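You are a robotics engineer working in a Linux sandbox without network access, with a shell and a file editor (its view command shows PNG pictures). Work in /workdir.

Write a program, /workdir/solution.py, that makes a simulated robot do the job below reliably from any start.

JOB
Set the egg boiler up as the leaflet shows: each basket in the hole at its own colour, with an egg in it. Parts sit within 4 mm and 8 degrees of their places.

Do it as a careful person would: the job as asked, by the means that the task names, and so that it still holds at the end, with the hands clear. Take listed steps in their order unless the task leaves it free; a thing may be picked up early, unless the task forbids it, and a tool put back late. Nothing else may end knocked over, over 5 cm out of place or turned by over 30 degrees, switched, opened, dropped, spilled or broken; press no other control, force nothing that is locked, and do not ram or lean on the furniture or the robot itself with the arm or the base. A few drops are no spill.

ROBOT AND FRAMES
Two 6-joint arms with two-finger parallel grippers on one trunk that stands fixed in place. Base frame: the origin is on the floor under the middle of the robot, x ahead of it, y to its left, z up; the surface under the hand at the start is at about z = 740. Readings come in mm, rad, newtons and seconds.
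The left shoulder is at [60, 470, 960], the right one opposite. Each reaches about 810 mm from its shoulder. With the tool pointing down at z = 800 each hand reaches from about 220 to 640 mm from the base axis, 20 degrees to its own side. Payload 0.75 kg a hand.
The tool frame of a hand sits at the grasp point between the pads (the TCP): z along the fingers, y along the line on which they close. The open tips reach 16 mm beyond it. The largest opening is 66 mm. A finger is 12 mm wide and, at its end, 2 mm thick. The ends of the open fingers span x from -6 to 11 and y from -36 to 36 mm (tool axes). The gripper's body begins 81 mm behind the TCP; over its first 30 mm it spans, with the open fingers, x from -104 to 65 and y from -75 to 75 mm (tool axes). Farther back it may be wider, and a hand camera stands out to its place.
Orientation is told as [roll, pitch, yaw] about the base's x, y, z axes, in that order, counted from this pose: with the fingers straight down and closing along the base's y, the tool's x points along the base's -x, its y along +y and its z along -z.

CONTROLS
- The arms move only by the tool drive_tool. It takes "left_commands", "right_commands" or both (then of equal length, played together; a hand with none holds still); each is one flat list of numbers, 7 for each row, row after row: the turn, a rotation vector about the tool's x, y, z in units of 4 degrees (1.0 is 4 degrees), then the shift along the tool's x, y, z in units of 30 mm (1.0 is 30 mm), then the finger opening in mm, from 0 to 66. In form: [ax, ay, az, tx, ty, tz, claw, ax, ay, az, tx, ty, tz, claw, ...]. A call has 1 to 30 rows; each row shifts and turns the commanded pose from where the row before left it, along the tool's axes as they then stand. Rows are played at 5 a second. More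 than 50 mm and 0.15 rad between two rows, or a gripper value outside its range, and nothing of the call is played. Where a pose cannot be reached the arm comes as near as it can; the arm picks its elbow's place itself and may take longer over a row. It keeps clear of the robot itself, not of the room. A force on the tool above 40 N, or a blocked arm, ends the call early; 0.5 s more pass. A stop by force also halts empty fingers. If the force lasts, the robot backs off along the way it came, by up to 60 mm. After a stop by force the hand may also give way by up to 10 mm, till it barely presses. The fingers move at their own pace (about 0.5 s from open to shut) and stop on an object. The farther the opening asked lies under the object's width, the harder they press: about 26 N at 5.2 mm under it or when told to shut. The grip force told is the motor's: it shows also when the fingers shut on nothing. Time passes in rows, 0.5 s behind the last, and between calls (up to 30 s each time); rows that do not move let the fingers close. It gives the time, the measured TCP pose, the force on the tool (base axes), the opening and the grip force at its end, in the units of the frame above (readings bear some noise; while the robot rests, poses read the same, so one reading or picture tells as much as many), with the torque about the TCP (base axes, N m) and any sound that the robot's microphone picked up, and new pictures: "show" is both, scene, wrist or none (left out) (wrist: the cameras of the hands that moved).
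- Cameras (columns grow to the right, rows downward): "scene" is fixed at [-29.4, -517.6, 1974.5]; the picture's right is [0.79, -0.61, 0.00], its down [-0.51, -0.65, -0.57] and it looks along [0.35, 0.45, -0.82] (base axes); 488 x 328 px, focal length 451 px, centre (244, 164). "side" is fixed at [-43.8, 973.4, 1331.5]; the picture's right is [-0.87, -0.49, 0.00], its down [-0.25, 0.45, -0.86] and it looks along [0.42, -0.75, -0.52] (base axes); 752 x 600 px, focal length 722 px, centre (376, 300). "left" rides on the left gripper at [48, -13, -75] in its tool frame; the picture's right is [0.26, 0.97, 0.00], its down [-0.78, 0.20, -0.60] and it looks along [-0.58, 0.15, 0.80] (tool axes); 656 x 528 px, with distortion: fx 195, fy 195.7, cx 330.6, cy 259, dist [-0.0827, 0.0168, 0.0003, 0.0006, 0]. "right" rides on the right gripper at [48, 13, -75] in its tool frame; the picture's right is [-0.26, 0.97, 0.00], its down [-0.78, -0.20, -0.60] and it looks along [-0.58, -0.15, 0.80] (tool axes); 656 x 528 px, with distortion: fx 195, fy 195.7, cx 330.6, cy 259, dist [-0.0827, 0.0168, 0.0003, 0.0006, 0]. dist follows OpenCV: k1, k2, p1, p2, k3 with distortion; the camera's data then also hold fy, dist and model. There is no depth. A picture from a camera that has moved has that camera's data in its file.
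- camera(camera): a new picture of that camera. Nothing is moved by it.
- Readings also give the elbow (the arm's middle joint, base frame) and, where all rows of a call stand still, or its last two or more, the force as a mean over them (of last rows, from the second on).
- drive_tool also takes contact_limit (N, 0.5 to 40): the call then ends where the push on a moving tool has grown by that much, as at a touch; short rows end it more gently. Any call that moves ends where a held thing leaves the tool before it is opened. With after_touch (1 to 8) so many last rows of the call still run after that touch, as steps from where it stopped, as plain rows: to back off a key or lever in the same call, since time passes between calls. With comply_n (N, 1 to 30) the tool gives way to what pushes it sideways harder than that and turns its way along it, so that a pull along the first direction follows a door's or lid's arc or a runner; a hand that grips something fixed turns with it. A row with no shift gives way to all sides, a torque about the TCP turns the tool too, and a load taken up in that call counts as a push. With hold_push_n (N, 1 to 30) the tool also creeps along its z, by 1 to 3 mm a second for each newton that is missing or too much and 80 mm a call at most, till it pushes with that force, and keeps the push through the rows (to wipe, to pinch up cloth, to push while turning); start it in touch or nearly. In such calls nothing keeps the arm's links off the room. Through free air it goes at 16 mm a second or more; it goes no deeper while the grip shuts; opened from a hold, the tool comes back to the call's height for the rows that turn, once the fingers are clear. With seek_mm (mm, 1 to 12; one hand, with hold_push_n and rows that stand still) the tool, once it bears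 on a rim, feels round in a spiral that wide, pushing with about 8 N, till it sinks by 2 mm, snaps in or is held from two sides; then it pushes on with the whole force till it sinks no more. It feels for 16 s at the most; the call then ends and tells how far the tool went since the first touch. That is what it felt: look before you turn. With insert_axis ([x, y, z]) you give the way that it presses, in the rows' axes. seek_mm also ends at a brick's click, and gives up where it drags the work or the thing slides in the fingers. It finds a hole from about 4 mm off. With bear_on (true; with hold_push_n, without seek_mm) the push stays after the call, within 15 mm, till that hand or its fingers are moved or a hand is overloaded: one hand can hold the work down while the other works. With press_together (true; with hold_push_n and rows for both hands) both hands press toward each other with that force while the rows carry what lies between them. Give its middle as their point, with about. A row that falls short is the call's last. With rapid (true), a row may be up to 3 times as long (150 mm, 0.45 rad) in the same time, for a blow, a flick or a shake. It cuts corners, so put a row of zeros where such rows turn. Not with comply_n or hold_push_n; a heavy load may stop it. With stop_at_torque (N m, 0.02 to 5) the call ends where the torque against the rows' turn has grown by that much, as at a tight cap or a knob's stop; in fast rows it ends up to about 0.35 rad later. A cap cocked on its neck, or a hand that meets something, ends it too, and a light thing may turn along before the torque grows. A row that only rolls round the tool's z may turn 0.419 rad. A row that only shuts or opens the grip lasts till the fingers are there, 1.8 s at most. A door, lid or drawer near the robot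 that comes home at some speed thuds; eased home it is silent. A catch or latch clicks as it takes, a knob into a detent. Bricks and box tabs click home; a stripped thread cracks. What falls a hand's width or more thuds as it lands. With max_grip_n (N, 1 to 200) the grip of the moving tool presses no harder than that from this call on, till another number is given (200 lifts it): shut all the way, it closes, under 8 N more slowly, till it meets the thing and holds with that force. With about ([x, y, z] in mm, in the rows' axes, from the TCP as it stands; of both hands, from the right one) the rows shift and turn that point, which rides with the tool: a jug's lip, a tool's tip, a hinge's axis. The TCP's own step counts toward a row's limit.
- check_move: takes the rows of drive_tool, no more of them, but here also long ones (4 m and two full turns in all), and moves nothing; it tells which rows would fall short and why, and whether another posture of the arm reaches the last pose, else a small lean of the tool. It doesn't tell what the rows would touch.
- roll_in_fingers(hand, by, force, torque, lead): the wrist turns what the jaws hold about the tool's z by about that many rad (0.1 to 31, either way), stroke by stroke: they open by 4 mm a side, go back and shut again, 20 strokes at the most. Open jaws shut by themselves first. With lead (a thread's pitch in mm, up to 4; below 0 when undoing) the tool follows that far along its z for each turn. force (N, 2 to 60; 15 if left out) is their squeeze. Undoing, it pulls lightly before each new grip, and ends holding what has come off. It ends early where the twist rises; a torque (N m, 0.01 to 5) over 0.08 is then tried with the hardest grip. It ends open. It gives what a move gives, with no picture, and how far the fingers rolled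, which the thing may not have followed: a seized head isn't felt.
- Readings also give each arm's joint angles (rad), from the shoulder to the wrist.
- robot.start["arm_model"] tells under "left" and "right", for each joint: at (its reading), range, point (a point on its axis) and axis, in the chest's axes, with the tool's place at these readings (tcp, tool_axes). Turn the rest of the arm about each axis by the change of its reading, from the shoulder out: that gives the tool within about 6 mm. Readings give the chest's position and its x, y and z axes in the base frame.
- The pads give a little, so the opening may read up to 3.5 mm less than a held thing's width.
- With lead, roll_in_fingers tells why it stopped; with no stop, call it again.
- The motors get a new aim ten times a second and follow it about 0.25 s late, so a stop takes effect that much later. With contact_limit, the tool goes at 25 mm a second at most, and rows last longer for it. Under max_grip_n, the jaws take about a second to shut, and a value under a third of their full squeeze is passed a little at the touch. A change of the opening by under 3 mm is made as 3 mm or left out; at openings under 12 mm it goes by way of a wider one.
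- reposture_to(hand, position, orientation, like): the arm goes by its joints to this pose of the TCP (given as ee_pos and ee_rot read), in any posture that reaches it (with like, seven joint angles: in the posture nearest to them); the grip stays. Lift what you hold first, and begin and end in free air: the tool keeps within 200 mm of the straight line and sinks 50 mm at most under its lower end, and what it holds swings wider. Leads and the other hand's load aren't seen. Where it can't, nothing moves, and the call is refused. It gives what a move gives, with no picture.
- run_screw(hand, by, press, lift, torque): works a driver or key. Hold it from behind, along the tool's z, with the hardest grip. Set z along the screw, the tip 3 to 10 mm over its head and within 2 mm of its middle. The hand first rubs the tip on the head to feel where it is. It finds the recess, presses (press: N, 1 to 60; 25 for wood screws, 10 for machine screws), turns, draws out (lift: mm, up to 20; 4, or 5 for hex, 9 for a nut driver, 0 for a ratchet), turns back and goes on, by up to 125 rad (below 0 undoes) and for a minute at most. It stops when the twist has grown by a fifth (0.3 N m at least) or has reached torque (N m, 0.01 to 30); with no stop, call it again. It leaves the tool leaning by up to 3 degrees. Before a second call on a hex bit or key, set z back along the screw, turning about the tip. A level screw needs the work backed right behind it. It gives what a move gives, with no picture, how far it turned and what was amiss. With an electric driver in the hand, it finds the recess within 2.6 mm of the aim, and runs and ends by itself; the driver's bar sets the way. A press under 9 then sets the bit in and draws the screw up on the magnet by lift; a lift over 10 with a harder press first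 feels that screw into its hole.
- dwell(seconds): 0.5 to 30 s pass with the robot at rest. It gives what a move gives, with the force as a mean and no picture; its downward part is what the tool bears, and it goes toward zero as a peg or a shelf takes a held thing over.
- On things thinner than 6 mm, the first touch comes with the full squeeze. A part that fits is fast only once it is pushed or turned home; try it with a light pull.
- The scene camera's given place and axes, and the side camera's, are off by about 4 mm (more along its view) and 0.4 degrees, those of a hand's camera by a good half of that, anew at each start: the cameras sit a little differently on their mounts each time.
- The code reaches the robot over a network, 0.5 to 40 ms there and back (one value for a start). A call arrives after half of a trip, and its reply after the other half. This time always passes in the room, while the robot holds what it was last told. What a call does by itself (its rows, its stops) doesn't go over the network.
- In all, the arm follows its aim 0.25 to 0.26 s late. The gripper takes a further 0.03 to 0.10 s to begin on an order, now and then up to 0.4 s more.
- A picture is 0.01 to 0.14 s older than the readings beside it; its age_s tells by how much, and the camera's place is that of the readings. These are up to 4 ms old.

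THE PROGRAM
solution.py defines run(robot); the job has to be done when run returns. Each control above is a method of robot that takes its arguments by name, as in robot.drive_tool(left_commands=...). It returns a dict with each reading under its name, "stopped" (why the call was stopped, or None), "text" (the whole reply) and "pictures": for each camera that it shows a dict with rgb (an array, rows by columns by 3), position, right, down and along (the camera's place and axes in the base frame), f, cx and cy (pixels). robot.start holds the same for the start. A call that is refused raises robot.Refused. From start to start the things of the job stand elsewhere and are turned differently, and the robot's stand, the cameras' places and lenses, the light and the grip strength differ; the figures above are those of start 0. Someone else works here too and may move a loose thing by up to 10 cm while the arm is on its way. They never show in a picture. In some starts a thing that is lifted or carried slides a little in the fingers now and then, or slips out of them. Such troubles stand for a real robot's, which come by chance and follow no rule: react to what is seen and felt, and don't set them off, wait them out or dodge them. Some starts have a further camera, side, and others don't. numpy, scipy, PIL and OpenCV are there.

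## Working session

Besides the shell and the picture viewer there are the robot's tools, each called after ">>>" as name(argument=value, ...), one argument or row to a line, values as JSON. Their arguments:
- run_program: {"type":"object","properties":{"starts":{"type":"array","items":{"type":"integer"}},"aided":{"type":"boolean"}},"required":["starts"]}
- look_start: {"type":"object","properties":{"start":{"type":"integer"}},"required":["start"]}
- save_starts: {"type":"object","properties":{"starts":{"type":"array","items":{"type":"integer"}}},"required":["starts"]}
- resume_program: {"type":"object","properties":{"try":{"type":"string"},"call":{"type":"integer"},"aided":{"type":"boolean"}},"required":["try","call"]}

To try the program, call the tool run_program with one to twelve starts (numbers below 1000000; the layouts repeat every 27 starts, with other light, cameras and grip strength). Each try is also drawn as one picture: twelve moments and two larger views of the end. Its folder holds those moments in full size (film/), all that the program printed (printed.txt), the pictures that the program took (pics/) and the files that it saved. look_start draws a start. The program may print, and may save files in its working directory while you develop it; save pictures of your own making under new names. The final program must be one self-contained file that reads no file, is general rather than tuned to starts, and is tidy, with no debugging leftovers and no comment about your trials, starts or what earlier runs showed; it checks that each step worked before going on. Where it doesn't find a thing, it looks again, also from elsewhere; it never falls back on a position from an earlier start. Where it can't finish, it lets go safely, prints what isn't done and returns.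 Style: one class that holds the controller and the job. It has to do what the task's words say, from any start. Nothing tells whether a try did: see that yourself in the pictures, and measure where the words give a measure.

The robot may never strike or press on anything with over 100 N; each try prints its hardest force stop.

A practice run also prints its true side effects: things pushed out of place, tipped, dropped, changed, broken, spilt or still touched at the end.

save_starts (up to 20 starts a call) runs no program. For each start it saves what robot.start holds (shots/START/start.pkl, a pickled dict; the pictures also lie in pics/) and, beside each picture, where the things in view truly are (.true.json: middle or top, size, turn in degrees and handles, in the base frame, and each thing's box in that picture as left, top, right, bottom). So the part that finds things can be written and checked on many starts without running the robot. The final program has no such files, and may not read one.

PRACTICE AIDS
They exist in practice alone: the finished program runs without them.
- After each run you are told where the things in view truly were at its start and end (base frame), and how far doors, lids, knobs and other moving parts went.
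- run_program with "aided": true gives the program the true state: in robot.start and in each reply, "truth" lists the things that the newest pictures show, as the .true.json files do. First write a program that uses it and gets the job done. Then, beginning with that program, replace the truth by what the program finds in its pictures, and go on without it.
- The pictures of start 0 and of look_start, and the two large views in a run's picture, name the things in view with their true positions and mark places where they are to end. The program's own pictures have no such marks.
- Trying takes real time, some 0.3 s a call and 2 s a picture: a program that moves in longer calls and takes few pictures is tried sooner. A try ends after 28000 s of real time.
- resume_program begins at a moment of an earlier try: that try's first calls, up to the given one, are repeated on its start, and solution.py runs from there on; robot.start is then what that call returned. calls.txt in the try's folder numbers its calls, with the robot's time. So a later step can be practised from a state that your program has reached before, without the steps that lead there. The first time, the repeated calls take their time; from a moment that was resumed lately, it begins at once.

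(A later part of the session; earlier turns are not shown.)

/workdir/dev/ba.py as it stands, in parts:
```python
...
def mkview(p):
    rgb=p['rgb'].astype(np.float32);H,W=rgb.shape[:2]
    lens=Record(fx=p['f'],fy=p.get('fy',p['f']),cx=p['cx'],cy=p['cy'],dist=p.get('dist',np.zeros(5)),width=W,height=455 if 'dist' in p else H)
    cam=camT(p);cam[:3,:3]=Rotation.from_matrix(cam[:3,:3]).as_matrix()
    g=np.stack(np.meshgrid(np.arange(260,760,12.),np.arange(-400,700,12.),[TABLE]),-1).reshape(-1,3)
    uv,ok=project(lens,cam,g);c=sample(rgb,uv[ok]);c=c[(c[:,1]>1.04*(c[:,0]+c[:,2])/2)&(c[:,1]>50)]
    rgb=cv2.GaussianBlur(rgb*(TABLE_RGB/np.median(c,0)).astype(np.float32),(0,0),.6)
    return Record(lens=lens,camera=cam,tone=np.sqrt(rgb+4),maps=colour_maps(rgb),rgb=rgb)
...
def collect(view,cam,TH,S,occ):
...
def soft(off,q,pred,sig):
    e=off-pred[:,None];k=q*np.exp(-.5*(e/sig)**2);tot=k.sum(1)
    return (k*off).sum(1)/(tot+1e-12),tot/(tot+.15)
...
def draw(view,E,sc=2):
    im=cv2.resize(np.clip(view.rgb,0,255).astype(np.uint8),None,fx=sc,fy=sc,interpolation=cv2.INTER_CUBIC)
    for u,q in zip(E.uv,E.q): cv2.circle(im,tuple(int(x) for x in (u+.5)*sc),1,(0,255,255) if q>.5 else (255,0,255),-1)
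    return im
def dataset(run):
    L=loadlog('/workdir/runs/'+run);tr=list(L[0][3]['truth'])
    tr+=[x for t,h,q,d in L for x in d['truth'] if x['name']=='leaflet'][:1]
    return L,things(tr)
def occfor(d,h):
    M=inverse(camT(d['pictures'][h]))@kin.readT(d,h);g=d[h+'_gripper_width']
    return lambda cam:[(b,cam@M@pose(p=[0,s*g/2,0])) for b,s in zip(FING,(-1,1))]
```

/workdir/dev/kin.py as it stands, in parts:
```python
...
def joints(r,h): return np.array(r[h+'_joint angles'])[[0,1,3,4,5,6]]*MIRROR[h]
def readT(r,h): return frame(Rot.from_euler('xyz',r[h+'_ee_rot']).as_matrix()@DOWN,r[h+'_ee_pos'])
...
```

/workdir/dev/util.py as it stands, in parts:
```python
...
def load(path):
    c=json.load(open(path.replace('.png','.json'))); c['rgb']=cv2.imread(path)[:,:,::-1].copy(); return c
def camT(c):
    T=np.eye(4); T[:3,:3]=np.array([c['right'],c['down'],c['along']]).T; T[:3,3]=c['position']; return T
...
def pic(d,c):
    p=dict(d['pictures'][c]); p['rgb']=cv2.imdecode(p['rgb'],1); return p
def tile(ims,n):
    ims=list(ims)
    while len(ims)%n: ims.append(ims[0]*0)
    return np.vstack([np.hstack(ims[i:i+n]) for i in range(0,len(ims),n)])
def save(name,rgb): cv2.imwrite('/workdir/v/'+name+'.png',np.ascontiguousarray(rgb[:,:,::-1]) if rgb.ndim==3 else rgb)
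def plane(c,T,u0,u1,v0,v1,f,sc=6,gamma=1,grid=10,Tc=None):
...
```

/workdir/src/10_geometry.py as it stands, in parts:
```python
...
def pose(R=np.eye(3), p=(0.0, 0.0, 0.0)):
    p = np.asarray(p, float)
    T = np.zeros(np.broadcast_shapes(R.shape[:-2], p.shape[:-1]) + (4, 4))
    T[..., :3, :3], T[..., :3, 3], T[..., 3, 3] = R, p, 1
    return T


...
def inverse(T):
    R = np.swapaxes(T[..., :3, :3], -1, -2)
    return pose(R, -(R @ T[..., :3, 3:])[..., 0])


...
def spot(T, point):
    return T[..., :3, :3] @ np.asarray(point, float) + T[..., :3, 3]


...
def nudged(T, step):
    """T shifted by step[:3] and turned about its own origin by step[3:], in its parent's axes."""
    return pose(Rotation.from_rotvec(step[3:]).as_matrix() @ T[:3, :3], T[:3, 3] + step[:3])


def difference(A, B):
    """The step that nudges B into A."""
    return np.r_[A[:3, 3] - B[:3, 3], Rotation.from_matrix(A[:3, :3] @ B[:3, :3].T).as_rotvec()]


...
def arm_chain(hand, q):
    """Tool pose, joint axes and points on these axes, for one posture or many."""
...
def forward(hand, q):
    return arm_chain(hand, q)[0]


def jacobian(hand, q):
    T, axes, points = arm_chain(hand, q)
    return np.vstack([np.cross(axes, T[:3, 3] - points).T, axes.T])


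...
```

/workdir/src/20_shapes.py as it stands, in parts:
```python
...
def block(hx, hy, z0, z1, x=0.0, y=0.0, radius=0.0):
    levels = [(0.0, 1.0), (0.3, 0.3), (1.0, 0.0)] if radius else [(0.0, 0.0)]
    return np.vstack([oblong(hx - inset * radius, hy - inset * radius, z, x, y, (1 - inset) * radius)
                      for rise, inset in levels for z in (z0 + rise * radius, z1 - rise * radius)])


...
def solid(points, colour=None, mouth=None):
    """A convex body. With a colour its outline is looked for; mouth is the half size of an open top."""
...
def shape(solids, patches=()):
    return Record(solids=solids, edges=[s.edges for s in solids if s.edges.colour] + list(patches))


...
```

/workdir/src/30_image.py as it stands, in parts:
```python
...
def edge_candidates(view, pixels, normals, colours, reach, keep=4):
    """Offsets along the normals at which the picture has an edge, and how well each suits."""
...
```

```bash
cd /workdir/dev; python3 -c "import matplotlib; print(matplotlib.__version__)"; cat > err1.py <<'E'
from ba import *
res=pickle.load(open('cams2.pkl','rb'))
runs=('005_start0','005_start21','005_start4');out={}
for r in runs:
    L,TH=dataset(r)
    for h in HANDS:
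        rows=[];prev=None
        for i,(t,hh,q,d) in enumerate(L):
            if hh!=h: continue
            if t=='cal':
                Tr=kin.readT(d,h);c=camT(d['pictures'][h]);c[:3,:3]=Rotation.from_matrix(c[:3,:3]).as_matrix();M=inverse(c)@Tr
                rows.append(dict(i=i,q=kin.joints(d,h),qc=q[h],qprev=prev,Tr=Tr,Tt=res[r,i]@M,cam=res[r,i],Q=res['q',r,i],A=res['A',r,i],F=d[h+'_mean force'],tq=d[h+'_torque']))
            prev=q[h]
        out[r,h]=rows
pickle.dump(out,open('err.pkl','wb'))
E
python3 err1.py; cat > err2.py <<'E'
from ba import *
out=pickle.load(open('err.pkl','rb'))
def torques(h,q,com=(-8,0,-110),m=(0.8,0.32,0.41,0.8)):
    T,ax,pt=arm_chain(h,q)
    Ms=[(m[0],pt[1]+.7*(pt[2]-pt[1]),2),(m[1],pt[2]+.35*(pt[3]-pt[2]),3),(m[2],pt[2]+.84*(pt[3]-pt[2]),4),(m[3],spot(T,com),6)]
    t=np.zeros(6)
    for mm,p,n in Ms: t[:n]+=(np.cross(p-pt[:n],[0,0,-9.81e-3*mm])*ax[:n]).sum(1)
    return t
def cols(h,d,names):
    q=d['q'];J=jacobian(h,q);T=forward(h,q);t=torques(h,q);C=[]
    R=T[:3,:3]
    for n in names:
        if n=='off': C.append(J*DEG)
        if n=='tool': C.append(np.block([[R,0*R],[0*R,R*DEG]]))
        if n=='toolp': C.append(np.block([[R],[0*R]]))
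        if n=='base': C.append(np.block([[np.eye(3),np.cross(np.eye(3),T[:3,3]-SHOULDER[h]).T*DEG],[0*R,np.eye(3)*DEG]]))
        if n=='comp': C.append((J*t*DEG)[:,1:])
        if n=='sign': C.append((J*np.tanh(t/.02)*DEG)[:,3:])
        if n=='dir': C.append(J*np.sign(d['qc']-d['qprev'])*DEG)
        if n=='scale': C.append(J*(q-[0,.5,1.2,0,1.2,0])*DEG)
        if n=='sin': C.append(J*np.sin(q)*DEG);C.append(J*np.cos(q)*DEG)
    return np.hstack(C)
def fit(names,verbose=False):
    for (r,h),rows in out.items():
        rows=[d for d in rows if d['Q']>.58 and np.sqrt(np.diag(np.linalg.inv(d['A']))[:3]).max()<.35]
        s=np.array([1,1,1,200,200,200.])
        A=np.array([cols(h,d,names)*s[:,None] for d in rows]);b=np.array([difference(d['Tt'],d['Tr'])*s for d in rows]);w=np.ones(len(rows))
        for it in range(6):
            AA=(A*w[:,None,None]).reshape(-1,A.shape[2]);x=np.linalg.solve(AA.T@AA+np.eye(A.shape[2])*.05,AA.T@(b*w[:,None]).ravel());e=b-A@x;n=np.linalg.norm(e,axis=1);w=np.minimum(1,2*np.median(n)/n)
        print(names,r[4:],h,len(rows),'mad',1.48*np.median(np.abs(e),0)/s*[1,1,1,57.3,57.3,57.3],'max %.1f'%n.max())
        if verbose: print('    ',x)
if __name__=='__main__':
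    fit(['off','tool'],1);fit(['off','tool','comp','sign','dir'],1);fit(['off','tool','base','comp','sign','dir','scale'],0)
E
python3 err2.py
```

```text
Traceback (most recent call last):
  File "<string>", line 1, in <module>
    import matplotlib; print(matplotlib.__version__)
    ^^^^^^^^^^^^^^^^^
ModuleNotFoundError: No module named 'matplotlib'
Traceback (most recent call last):
  File "/workdir/dev/err1.py", line 12, in <module>
    rows.append(dict(i=i,q=kin.joints(d,h),qc=q[h],qprev=prev,Tr=Tr,Tt=res[r,i]@M,cam=res[r,i],Q=res['q',r,i],A=res['A',r,i],F=d[h+'_mean force'],tq=d[h+'_torque']))
                                                                                                                               ~^^^^^^^^^^^^^^^^^
KeyError: 'left_mean force'
Traceback (most recent call last):
  File "/workdir/dev/err2.py", line 2, in <module>
    out=pickle.load(open('err.pkl','rb'))
                    ~~~~^^^^^^^^^^^^^^^^
FileNotFoundError: [Errno 2] No such file or directory: 'err.pkl'
```

```bash
cd /workdir/dev; sed -i "s/d\[h+'_mean force'\]/d[h+'_ft_force']/" err1.py; python3 err1.py; python3 err2.py
```

```text
['off', 'tool'] start0 left 60 mad [3.53 3.51 1.74 0.27 0.39 0.22] max 8.0
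     [ 1.39  0.45 -1.11 -3.04  2.68  0.08  0.96  0.43  3.5   0.16  0.14  0.08]
['off', 'tool'] start0 right 35 mad [0.77 0.8  0.78 0.13 0.26 0.12] max 3.8
     [ 0.3  -0.42  0.82 -0.11 -1.33  2.09  1.79 -0.35  0.14 -0.04 -0.18  2.09]
['off', 'tool'] start21 left 58 mad [1.05 0.99 1.07 0.12 0.35 0.07] max 3.8
     [ 0.15 -0.19  0.41 -0.77 -0.84 -0.82  0.68  0.56  0.88 -0.01 -0.1  -0.82]
['off', 'tool'] start21 right 25 mad [1.88 2.42 2.19 0.29 0.62 0.37] max 7.4
     [ 1.79 -1.04  1.86 -2.38 -4.58  0.44 -1.17 -0.28  1.9   0.14 -0.18  0.44]
['off', 'tool'] start4 left 47 mad [0.81 0.52 0.71 0.11 0.17 0.07] max 4.6
     [ 0.88 -0.3   0.41 -2.82 -0.64  0.25  0.1   0.18  2.4  -0.04 -0.11  0.25]
['off', 'tool'] start4 right 20 mad [0.96 0.48 0.7  0.11 0.13 0.05] max 2.6
     [-0.46 -0.71  1.16  1.73 -1.4   0.97 -1.29 -0.03  3.09 -0.06 -0.11  0.97]
['off', 'tool', 'comp', 'sign', 'dir'] start0 left 60 mad [2.99 2.73 1.06 0.31 0.41 0.24] max 8.7
     [ 1.39  1.31 -1.81 -3.06  2.64  0.09  1.09  0.51  2.57  0.13  0.11  0.09 -0.1   0.17 -0.55  0.46 -1.61  0.02 -0.09  0.05 -0.12  0.03  0.02 -0.05 -0.   -0.02]
['off', 'tool', 'comp', 'sign', 'dir'] start0 right 35 mad [0.51 0.85 0.58 0.14 0.22 0.13] max 3.8
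     [ 0.31 -0.67 -0.72 -0.1  -1.27  2.1   1.68 -0.33  0.81 -0.05 -0.18  2.1   0.01  0.45  0.41 -0.48 -1.16 -0.01 -0.04  0.04  0.01  0.01  0.   -0.02  0.   -0.  ]
['off', 'tool', 'comp', 'sign', 'dir'] start21 left 58 mad [0.94 0.94 0.63 0.18 0.3  0.09] max 3.6
     [ 0.15 -0.62  0.05 -0.76 -0.85 -0.83  0.63  0.54  1.38 -0.01 -0.08 -0.83  0.04  0.13  0.11 -0.22 -0.65 -0.    0.03  0.01  0.02 -0.02 -0.    0.    0.   -0.01]
['off', 'tool', 'comp', 'sign', 'dir'] start21 right 25 mad [1.35 2.28 0.61 0.32 0.54 0.33] max 7.0
     [ 1.77 -2.62  1.96 -2.37 -4.62  0.45 -1.45 -0.29  3.86  0.12 -0.13  0.45  0.15  0.06 -0.15 -0.76  0.68  0.15  0.14  0.05  0.08 -0.06 -0.05 -0.11  0.01  0.07]
['off', 'tool', 'comp', 'sign', 'dir'] start4 left 47 mad [0.67 0.5  0.51 0.12 0.12 0.09] max 4.1
     [ 0.87 -0.61 -0.07 -2.8  -0.65  0.24 -0.    0.22  2.88 -0.01 -0.11  0.24  0.03  0.16  0.15 -0.14  0.86 -0.02 -0.01 -0.04  0.03 -0.01 -0.    0.    0.02 -0.03]
['off', 'tool', 'comp', 'sign', 'dir'] start4 right 20 mad [0.6  0.42 0.46 0.14 0.11 0.07] max 2.3
     [-0.47 -0.96  0.54  1.74 -1.4   0.95 -1.38 -0.12  3.35 -0.05 -0.09  0.95  0.02  0.2  -0.29 -0.46 -0.08  0.02  0.01 -0.04  0.01 -0.   -0.   -0.02  0.   -0.01]
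['off', 'tool', 'base', 'comp', 'sign', 'dir', 'scale'] start0 left 60 mad [0.4  0.27 0.41 0.11 0.11 0.08] max 3.0
['off', 'tool', 'base', 'comp', 'sign', 'dir', 'scale'] start0 right 35 mad [0.31 0.17 0.3  0.06 0.08 0.04] max 1.8
['off', 'tool', 'base', 'comp', 'sign', 'dir', 'scale'] start21 left 58 mad [0.23 0.18 0.25 0.07 0.07 0.04] max 1.7
['off', 'tool', 'base', 'comp', 'sign', 'dir', 'scale'] start21 right 25 mad [0.38 0.33 0.24 0.06 0.06 0.09] max 1.1
['off', 'tool', 'base', 'comp', 'sign', 'dir', 'scale'] start4 left 47 mad [0.2  0.23 0.17 0.06 0.1  0.04] max 2.9
['off', 'tool', 'base', 'comp', 'sign', 'dir', 'scale'] start4 right 20 mad [0.26 0.18 0.25 0.08 0.1  0.03] max 0.9
```

```bash
cd /workdir/dev; cat > err3.py <<'E'
from err2 import *
fit(['off','tool','base'],1);fit(['off','tool','base','comp'],1);fit(['off','tool','base','comp','sign'],0)
print('servo')
for (r,h),rows in out.items():
    e=np.array([d['q']-d['qc'] for d in rows]);t=np.array([torques(h,d['q']) for d in rows]);s=np.array([np.clip((d['qc']-d['qprev'])/.02,-1,1) for d in rows])
    o=''
    for j in range(6):
        A=np.c_[t[:,j],s[:,j]];x=np.linalg.lstsq(A,e[:,j],rcond=1e-6)[0];o+='| %5.1f %5.1f (%.1f) '%(*x*1e3,1e3*np.std(e[:,j]-A@x))
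    print(r[4:],h,o)
E
python3 err3.py
```

```text
['off', 'tool', 'base'] start0 left 60 mad [0.44 0.44 0.43 0.12 0.11 0.1 ] max 3.3
     [ 0.47 -0.12  0.21 -2.83  2.25 -0.15  1.79 -0.38  0.23  0.15  0.06 -0.15  8.66  1.27 -0.61 -0.16 -0.01  0.47]
['off', 'tool', 'base'] start0 right 35 mad [0.35 0.19 0.34 0.05 0.07 0.04] max 1.9
     [-0.02  0.26 -0.12  0.1  -1.06  1.93  1.53 -0.47  0.13 -0.11 -0.09  1.93 -4.74 -0.   -0.33 -0.07 -0.27 -0.02]
['off', 'tool', 'base'] start21 left 58 mad [0.24 0.21 0.26 0.07 0.08 0.04] max 1.8
     [ 0.14  0.44 -0.21 -0.88 -0.71 -0.77  0.59  0.75  1.4   0.06 -0.05 -0.77 -3.32  1.02 -0.46 -0.03 -0.38  0.14]
['off', 'tool', 'base'] start21 right 25 mad [0.43 0.36 0.29 0.08 0.09 0.09] max 1.3
     [  0.22   0.42  -0.27  -2.17  -3.82  -0.12  -2.11  -0.65   1.29  -0.1   -0.1   -0.12 -14.78   3.32  -2.1   -0.01  -0.46   0.22]
['off', 'tool', 'base'] start4 left 47 mad [0.24 0.29 0.23 0.06 0.1  0.06] max 2.7
     [ 0.47  0.34 -0.31 -2.84 -0.45  0.28 -0.11  0.13  3.2  -0.02 -0.06  0.28 -2.93  1.66  0.13 -0.11 -0.21  0.47]
['off', 'tool', 'base'] start4 right 20 mad [0.29 0.24 0.28 0.14 0.09 0.05] max 0.9
     [-0.24 -0.09  0.43  1.78 -1.28  0.94 -1.54 -0.16  3.07 -0.09 -0.07  0.94 -2.33 -2.07 -0.04  0.1  -0.15 -0.24]
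['off', 'tool', 'base', 'comp'] start0 left 60 mad [0.45 0.4  0.5  0.11 0.12 0.09] max 2.8
     [ 0.47 -0.29  0.17 -2.81  2.29 -0.15  1.79 -0.42  0.2   0.15  0.07 -0.15  8.79  1.25 -0.93 -0.19  0.    0.47  0.02  0.02  0.05 -0.1  -0.77]
['off', 'tool', 'base', 'comp'] start0 right 35 mad [0.32 0.19 0.34 0.05 0.08 0.04] max 1.9
     [-0.02  0.28 -0.36  0.1  -1.06  1.93  1.52 -0.47  0.16 -0.11 -0.09  1.93 -4.73  0.02 -0.33 -0.06 -0.27 -0.02 -0.    0.07  0.   -0.06 -0.56]
['off', 'tool', 'base', 'comp'] start21 left 58 mad [0.24 0.2  0.26 0.06 0.08 0.04] max 1.8
     [ 0.14  0.44 -0.25 -0.88 -0.7  -0.77  0.61  0.75  1.33  0.07 -0.05 -0.77 -3.31  1.02 -0.52 -0.02 -0.37  0.14 -0.    0.01 -0.05 -0.06 -0.62]
['off', 'tool', 'base', 'comp'] start21 right 25 mad [0.44 0.3  0.26 0.07 0.1  0.09] max 1.4
     [  0.22   0.43  -0.36  -2.16  -3.82  -0.12  -2.13  -0.66   1.44  -0.1   -0.11  -0.12 -14.71   3.31  -1.97   0.01  -0.48   0.22  -0.     0.03   0.19  -0.03   0.41]
['off', 'tool', 'base', 'comp'] start4 left 47 mad [0.21 0.27 0.24 0.06 0.11 0.05] max 2.8
     [ 0.47  0.33 -0.17 -2.85 -0.42  0.28 -0.08  0.12  2.99 -0.02 -0.06  0.28 -3.    1.7  -0.1  -0.09 -0.19  0.47  0.   -0.05 -0.08 -0.08 -0.99]
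['off', 'tool', 'base', 'comp'] start4 right 20 mad [0.24 0.24 0.33 0.09 0.09 0.04] max 0.9
     [-0.24 -0.05  0.52  1.79 -1.25  0.94 -1.48 -0.14  2.64 -0.08 -0.06  0.94 -2.28 -2.16 -0.3   0.07 -0.13 -0.24 -0.   -0.04 -0.34 -0.2  -0.29]
['off', 'tool', 'base', 'comp', 'sign'] start0 left 60 mad [0.44 0.4  0.5  0.11 0.12 0.09] max 2.8
['off', 'tool', 'base', 'comp', 'sign'] start0 right 35 mad [0.33 0.22 0.32 0.06 0.08 0.04] max 1.9
['off', 'tool', 'base', 'comp', 'sign'] start21 left 58 mad [0.24 0.19 0.26 0.07 0.08 0.04] max 1.8
['off', 'tool', 'base', 'comp', 'sign'] start21 right 25 mad [0.42 0.29 0.26 0.06 0.07 0.08] max 1.3
['off', 'tool', 'base', 'comp', 'sign'] start4 left 47 mad [0.2  0.27 0.24 0.07 0.1  0.04] max 2.8
['off', 'tool', 'base', 'comp', 'sign'] start4 right 20 mad [0.24 0.23 0.32 0.09 0.1  0.03] max 0.9
servo
start0 left |   0.0 -19.1 (141.3) |   3.3 -13.8 (17.4) |   1.2  -6.4 (8.2) | -46.9 -20.0 (103.3) | -63.3 -14.6 (55.3) | -1446.6 -33.2 (238.1) 
start0 right |   0.0   0.5 (3.8) |   2.4 -13.6 (8.9) |   3.8  -9.2 (17.0) |  16.2  -3.0 (4.1) |   4.5  -5.3 (10.3) |  61.3  -1.7 (5.9) 
start21 left |   0.0  -1.6 (3.6) |   2.7 -11.1 (5.2) |   1.2  -6.4 (6.6) |  19.0  -3.0 (5.3) |  11.0  -1.6 (4.9) |  21.3  -4.3 (6.6) 
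start21 right |   0.0   0.4 (3.0) |   2.4 -14.1 (5.2) |   2.0  -6.7 (9.1) |   7.0  -1.9 (6.3) |   6.8  -2.6 (5.1) |  59.3  -2.5 (7.0) 
start4 left |   0.0  -1.3 (3.1) |   2.4 -11.7 (4.8) |   1.8  -6.4 (6.0) |  22.0  -2.5 (4.7) |  12.5  -3.2 (4.8) |  31.2  -3.2 (6.1) 
start4 right |   0.0  -0.4 (3.1) |   2.3 -12.4 (5.5) |   2.6  -6.5 (7.6) |  11.6  -2.5 (4.1) |  11.3  -3.1 (5.4) | -20.6  -3.6 (4.8) 
```

```bash
cd /workdir/dev; cat > err4.py <<'E'
from err2 import *
np.set_printoptions(precision=0)
for key in (('005_start21','left'),):
  for d in out[key][::3]:
    print(d['i'],(d['q']-d['qc'])*1e3,np.sign(d['qc']-d['qprev']),np.round(torques(key[1],d['q'])*10),difference(d['Tr'],forward(key[1],d['qc']))*[1,1,1,1e3,1e3,1e3], jacobian(key[1],d['q']).T@np.r_[np.array(d['F'])/1e3,d['tq']]*100)
L,_=dataset('005_start0')
ks=set(L[0][3])
for i,(t,h,q,d) in enumerate(L):
    ex={k:v for k,v in d.items() if k not in ks and 'mean force' not in k and 'allow' not in k and k!='taken'}
    if ex: print(i,t,h,str(ex)[:300])
    if h and np.abs(kin.joints(d,h)-q[h]).max()>.1: print(i,t,h,kin.joints(d,h)*100,q[h]*100)
E
python3 err4.py | cut -c1-220 | head -50
```

```text
5 [ 3. -1. -2. -0.  7.  7.] [-1.  1.  1. -1. -1. -1.] [ 0. 34. 34. -0.  1. -0.] [-0.  1.  1.  1.  2. -3.] [ -10.  -69. -102.    3.  -12.    4.]
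8 [ 1.  2. 19. -1. -8. -3.] [-1.  1. -1. -1.  1.  1.] [ 0. 44. 32. -1. -1.  0.] [-5.  2. -6.  7. 13.  6.] [  2.  18. 129.   2.  58.   1.]
11 [-2. 10.  8. -4.  3. -1.] [-1.  1. -1.  1.  1. -1.] [ 0. 74. 35. -1.  2. -0.] [-4.  2. -8. 10. 17.  4.] [ 52.  77. 186.   0.  97.  -3.]
14 [ 0.  8.  9. -2.  6.  1.] [ 1.  1. -1. -1.  1.  1.] [ 0. 80. 37. -2.  3. -0.] [-2.  4. -8. 18. 14.  3.] [ 12.  82. 208. -11. 113.   3.]
17 [-8. 10.  7. -1.  7. -6.] [ 1.  1. -1.  1.  1.  1.] [ 0. 77. 38. -1.  2.  0.] [-5. -0. -7. 14. 16. -1.] [ 53.  53. 178.  -6. 105.  -3.]
20 [ 4. 12.  3.  2.  8.  2.] [ 1.  1. -1.  1.  1. -1.] [ 0. 80. 38.  2.  2.  0.] [-1.  3. -8. 14. 16. -1.] [-60.  47. 180.   5. 120.   1.]
23 [ -8.  26.   1.  11.  -0. -14.] [ 1. -1.  1.  1. -1.  1.] [ 0. 60. 34.  3.  1.  0.] [ -4.  -1. -14.  17.  28.  -3.] [ 81.  90. -73.  -9. -61.  -5.]
26 [-4.  3. 14.  5. -3. -5.] [-1.  1. -1.  1.  1. -1.] [ 0. 41. 34.  0.  0. -0.] [-2.  3. -5. 13.  5.  1.] [  6.   7. 157.   3.  90.  -2.]
29 [ 2. 34.  7. -7. -1.  9.] [-1. -1. -1.  1.  1. -1.] [ 0. 65. 34. -1.  1.  0.] [ -2.   4. -17.  35.  21.  -4.] [17. 82. 46. -2. -7. -2.]
32 [-3. 23. -1.  2.  3.  7.] [ 1. -1.  1. -1.  1. -1.] [ 0. 46. 35.  0.  3. -0.] [ -2.  -0. -10.  20.  16. -11.] [ -4.  59. -82.   1. -68.   5.]
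35 [-5.  1. 15. -0.  3.  4.] [ 1.  1. -1. -1. -1. -1.] [ 0. 34. 32.  1.  2.  0.] [-6.  2. -5. 12. 15. -7.] [-47.  38. 147.  -0.  75.   1.]
38 [-2. 30. 11. -7.  3.  8.] [ 1. -1. -1.  1.  1. -1.] [ 0. 64. 36. -1.  1.  0.] [ -4.  -2. -16.  -3.  44.  -7.] [ 55. 122.  97.   8.   4.  -1.]
41 [-0.  5.  9.  3. -5.  4.] [ 1.  1.  1. -1. -1.  1.] [ 0. 59. 33.  3. -0. -0.] [-2. -0. -5.  2. 10. -1.] [  6. -43. -67. -10. -18.   5.]
44 [ 4. 21. -2.  4. -3. -0.] [-1. -1.  1. -1.  1.  1.] [ 0. 47. 32. -0. -1. -0.] [ 0.  2. -6.  4. 16.  2.] [  50.   16. -114.   39.  -92.    1.]
47 [  8.   7.  -4. -14.  -0.  17.] [-1. -1.  1.  1. -1. -1.] [ 0. -0. 36. -2.  2.  0.] [-0.  1. -1.  2.  8.  3.] [ -5. -16. -85.  13. -30.  -2.]
50 [-0.  9.  2. -2. -5. 12.] [ 1. -1.  1. -1.  1. -1.] [ 0.  4. 37.  0.  2. -0.] [ 0. -0. -2.  1.  4. -8.] [  -6.  -38. -104.   -5.  -52.    5.]
53 [ 5.  6.  8. -3.  1.  9.] [-1.  1. -1.  1. -1. -1.] [ 0. 46. 30.  0. -2.  0.] [-3.  1. -4. -4. 14. -1.] [-13.  49. 155.  -1.  78.   1.]
56 [-1.  3. 24.  3. -6. -7.] [-1.  1. -1. -1.  1.  1.] [ 0. 84. 37. -1.  0. -0.] [-4.  1. -9.  8. 17.  5.] [ 46. 119. 239.  17. 152.  -3.]
59 [ -1.  19. -15.  -0.  10.  -4.] [-1.  1.  1. -1.  1.  1.] [ 0. 89. 36.  0. -1.  0.] [ 0. -0. -6. 11.  9.  4.] [  4. -33. -35.   3. -24.  -1.]
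62 [ 1. 15.  1. -4.  5.  1.] [-1.  1.  1.  1.  1.  1.] [ 0. 96. 37. -5.  0.  0.] [ -0.   1. -10.  16.  12.   4.] [130.  51. 137.   2. 183.   4.]
65 [ 3.  9. 14. 11. -2. -2.] [ 1.  1. -1. -1. -1.  1.] [ 0. 88. 37.  3. -0.  0.] [-1.  4. -9. 19. 12.  3.] [-56.  30. 102.   1.  93.  -2.]
68 [ 6. 22. 11. -3. -2. -0.] [ 1. -1.  1.  1.  1.  1.] [ 0. 74. 35.  1. -0.  0.] [ -3.   2. -14.  -3.  31.   6.] [  10.   14. -198.   -9. -171.    0.]
71 [-1. 42. -5.  2.  6.  8.] [ 1. -1.  1. -1. -1. -1.] [ 0. 84. 36. -0.  0.  0.] [ -2.  -1. -20.  -8.  41.  -8.] [ -45.  -41. -201.  -11. -147.    3.]
74 [-3.  6.  3.  0. -7. -1.] [ 1. -1.  1.  1.  1.  1.] [ 0.  8. 28.  4. -2.  0.] [-1. -0. -2. -1.  7.  2.] [  42.  -14. -108.  -40.  -55.   -6.]
144 go left {'left hand out of reach, approached as far as the arm can': "row 5 (row 5: the arm would meet the robot's body; short by 6.0 mm and 0.035 rad)"}
144 go left [ 48. -97. 287.  14.  88.  38.] [  74. -101.  286.   -3.   96.   80.]
145 cal left {'left hand out of reach, approached as far as the arm can': "row 1 (row 1: the arm would meet the robot's body; short by 9.0 mm and 0.087 rad)"}
145 cal left [ 49. -98. 287.  14.  88.  40.] [169. -82. 286. -75. 136. 244.]
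146 go left [ 18. -91. 283.  41. 101.   7.] [ 169. -102.  286.  -75.  136.  244.]
147 go left [ 18.  29. 182.   1. 144. -38.] [-17. -26. 205.   0. 135. -17.]
165 cal right [ 88.  98.  49.  -5. 184.  72.] [ 88. 100.  39.  -5. 190.  71.]
```

```bash
cd /workdir/dev
cat > fing.py <<'E'
from ba import *
from scipy.optimize import least_squares
mount={('005_start0','left'):[1.79,-.38,.23,.15,.06],('005_start0','right'):[1.53,-.47,.13,-.11,-.09],('005_start21','left'):[.59,.75,1.4,.06,-.05],('005_start21','right'):[-2.11,-.65,1.29,-.1,-.1],('005_start4','left'):[-.11,.13,3.2,-.02,-.06],('005_start4','right'):[-1.54,-.16,3.07,-.09,-.07]}
ims=[]
for (r,h),m in mount.items():
    L,_=dataset(r);C=[d for t,hh,q,d in L if t=='cal' and hh==h][:25]
    rgb=np.median([pic(d,h)['rgb'] for d in C],0).astype(np.uint8)
    c=pic(C[0],h);c['rgb']=rgb;c['half']=.5
    M=np.mean([inverse(kin.readT(d,h))@camT(d['pictures'][h]) for d in C],0);M2=nudged(np.eye(4),np.r_[m[:3],m[3]*DEG,m[4]*DEG,0])@M
    print(r,h,M[:3,3],M2[:3,3])
    s=1 if h=='left' else -1
    ims.append(plane(c,np.eye(4),-25,35,-75,25,lambda u,v:(u,33*s,v),sc=5.4,gamma=.5,Tc=M2))
save('a',np.hstack(ims))
E
python3 fing.py
```

```text
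005_start0 left [ 47.74 -12.9  -76.11] [ 49.45 -13.08 -75.96]
005_start0 right [ 47.64  12.63 -75.81] [ 49.29  12.01 -75.62]
005_start21 left [ 47.77 -12.93 -76.09] [ 48.43 -12.1  -74.66]
005_start21 right [ 47.64  12.58 -75.83] [ 45.66  11.8  -74.48]
005_start4 left [ 47.84 -12.96 -76.09] [ 47.81 -12.85 -72.83]
005_start4 right [ 47.66  12.52 -75.83] [ 46.21  12.24 -72.72]
```

View /workdir/v/a.png

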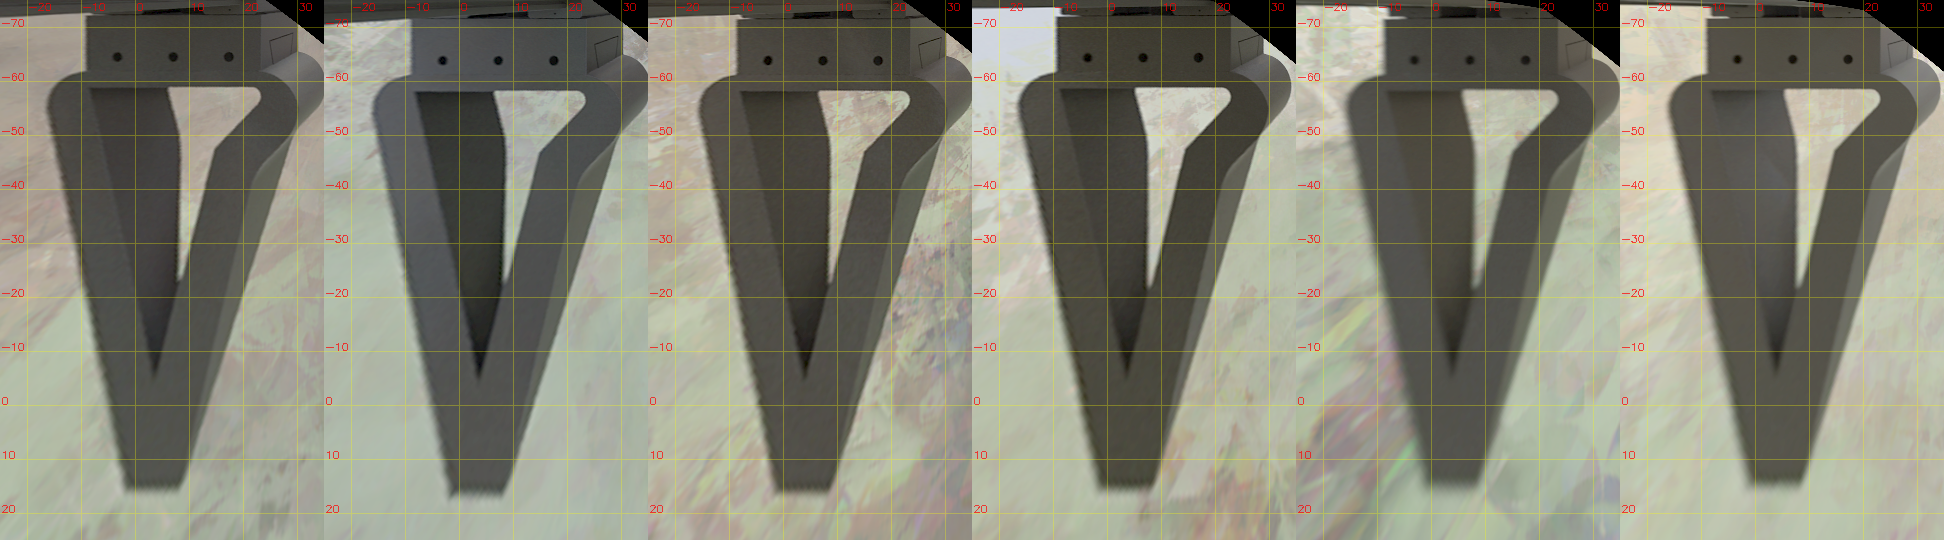

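```bash
cd /workdir/dev; cat > fing2.py <<'E'
from ba import *
mount={('005_start0','left'):[1.79,-.38,.23,.15,.06],('005_start0','right'):[1.53,-.47,.13,-.11,-.09],('005_start21','left'):[.59,.75,1.4,.06,-.05],('005_start21','right'):[-2.11,-.65,1.29,-.1,-.1],('005_start4','left'):[-.11,.13,3.2,-.02,-.06],('005_start4','right'):[-1.54,-.16,3.07,-.09,-.07]}
V=[]
for (r,h),m in mount.items():
    L,_=dataset(r);C=[d for t,hh,q,d in L if t=='cal' and hh==h]
    M=np.mean([inverse(kin.readT(d,h))@camT(d['pictures'][h]) for d in C],0);M2=nudged(np.eye(4),np.r_[m[:3],m[3]*DEG,m[4]*DEG,0])@M
    for d in C[:20:4]+[d for t,hh,q,d in L if t=='finger' and hh==h=='right'][:11]:
        v=mkview(pic(d,h));v.maps={'black':v.maps['black']};V.append((v,M2,d[h+'_gripper_width']))
Z=np.array([16,-3,-20,-38.]);X=np.array([[-2.5,7.5,0,2.5],[-6.3,12,0,9],[-9.7,16,0,15],[-13.4,20,0,20]]);zt=16
for it in range(8):
    Z[0]=zt
    S={s:shape([solid(np.array([[x,s*y,z] for z,r in zip(Z,X) for x in r[:2] for y in r[2:]]),'black')]) for s in (-1,1)}
    A=np.eye(17)*3;b=np.zeros(17);ims=[];qq=[]
    for v,M,g in V:
        TH=[(s,pose(p=[0,s*g/2,0])) for s in (-1,1)]
        occ=[(solid(np.array([[x,s*y,z] for x,z in ((-13,-38),(20,-38),(29.5,-52),(29.5,-58),(22,-72),(-17,-60)) for y in (0,22)])),T) for s,T in TH]
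        E=collect(v,M,TH,S,occ);off,q=edge_candidates(v,E.uv,E.n,E.C,10);z,w=soft(off,q,0*E.w,[5,4,3,2,2,1.5,1.5,1.5][it]);W=w*E.w;E.q=w
        J=np.zeros((len(z),17));s=2*E.I-1
        B=np.stack([np.interp(-E.L[:,2],-Z,e) for e in np.eye(4)],1);R=B@X;ux=(E.L[:,0]-R[:,0])/(R[:,1]-R[:,0]);uy=(E.L[:,1]*s-R[:,2])/(R[:,3]-R[:,2])
        J[:,:16]=(B[:,:,None]*np.c_[(1-ux)*E.g[:,0],ux*E.g[:,0],(1-uy)*E.g[:,1]*s,uy*E.g[:,1]*s][:,None]).reshape(-1,16);J[:,16]=B[:,0]*E.g[:,2]
        A+=J.T@(J*W[:,None]);b+=J.T@(W*z);qq.append([w.mean(),np.sqrt((W*z*z).sum()/W.sum())]);ims.append(draw(v,E,1)[150:400])
    x=np.linalg.solve(A,b);X+=x[:16].reshape(4,4);zt+=x[16]
print(X,zt,np.mean(qq,0));save('a',tile([ims[i] for i in (0,10,15,20,25,32)],3))
E
python3 fing2.py
```

```text
[[ -1.68   8.06   0.24   2.22]
 [-12.7   10.37   4.92  14.33]
 [-21.23  14.51   8.24  20.43]
 [-19.73  19.     4.75  25.97]] 16.209813519390472 [0.8  0.53]
```

View /workdir/v/a.png

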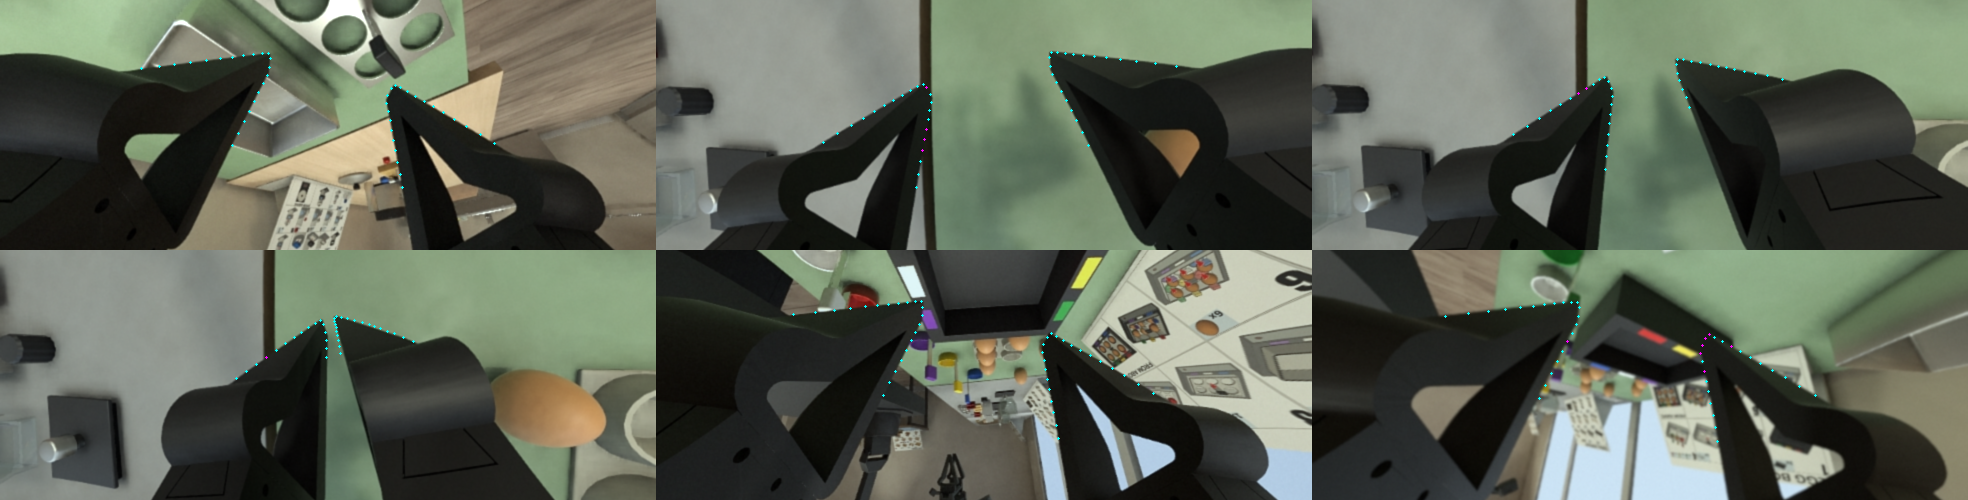

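```bash
cd /workdir/dev; sed -i 's/x=np.linalg.solve(A,b);/K=np.zeros((17,10));u=(Z-16)\/-54;K[16,8]=1;K[:16,:8]=np.kron(np.c_[1-u,u],np.eye(4));K[3:16:4,9]=4*u*(1-u);x=K@np.linalg.solve(K.T@A@K,K.T@b);/; s/range(8)/range(12)/; s/1.5,1.5,1.5\]/1.5,1.5,1.5,1,1,1,1]/; s/\[-6.3,12,0,9\],\[-9.7,16,0,15\]/[-6.335,11.9,0,9.5],[-9.77,15.83,0,15]/' fing2.py; python3 fing2.py
```

```text
[[ -1.73   8.03   0.27   2.28]
 [ -8.57  11.75   2.18  11.26]
 [-14.56  15.11   3.82  19.04]
 [-20.9   18.67   5.55  26.97]] 16.315232997261017 [0.79 0.42]
```

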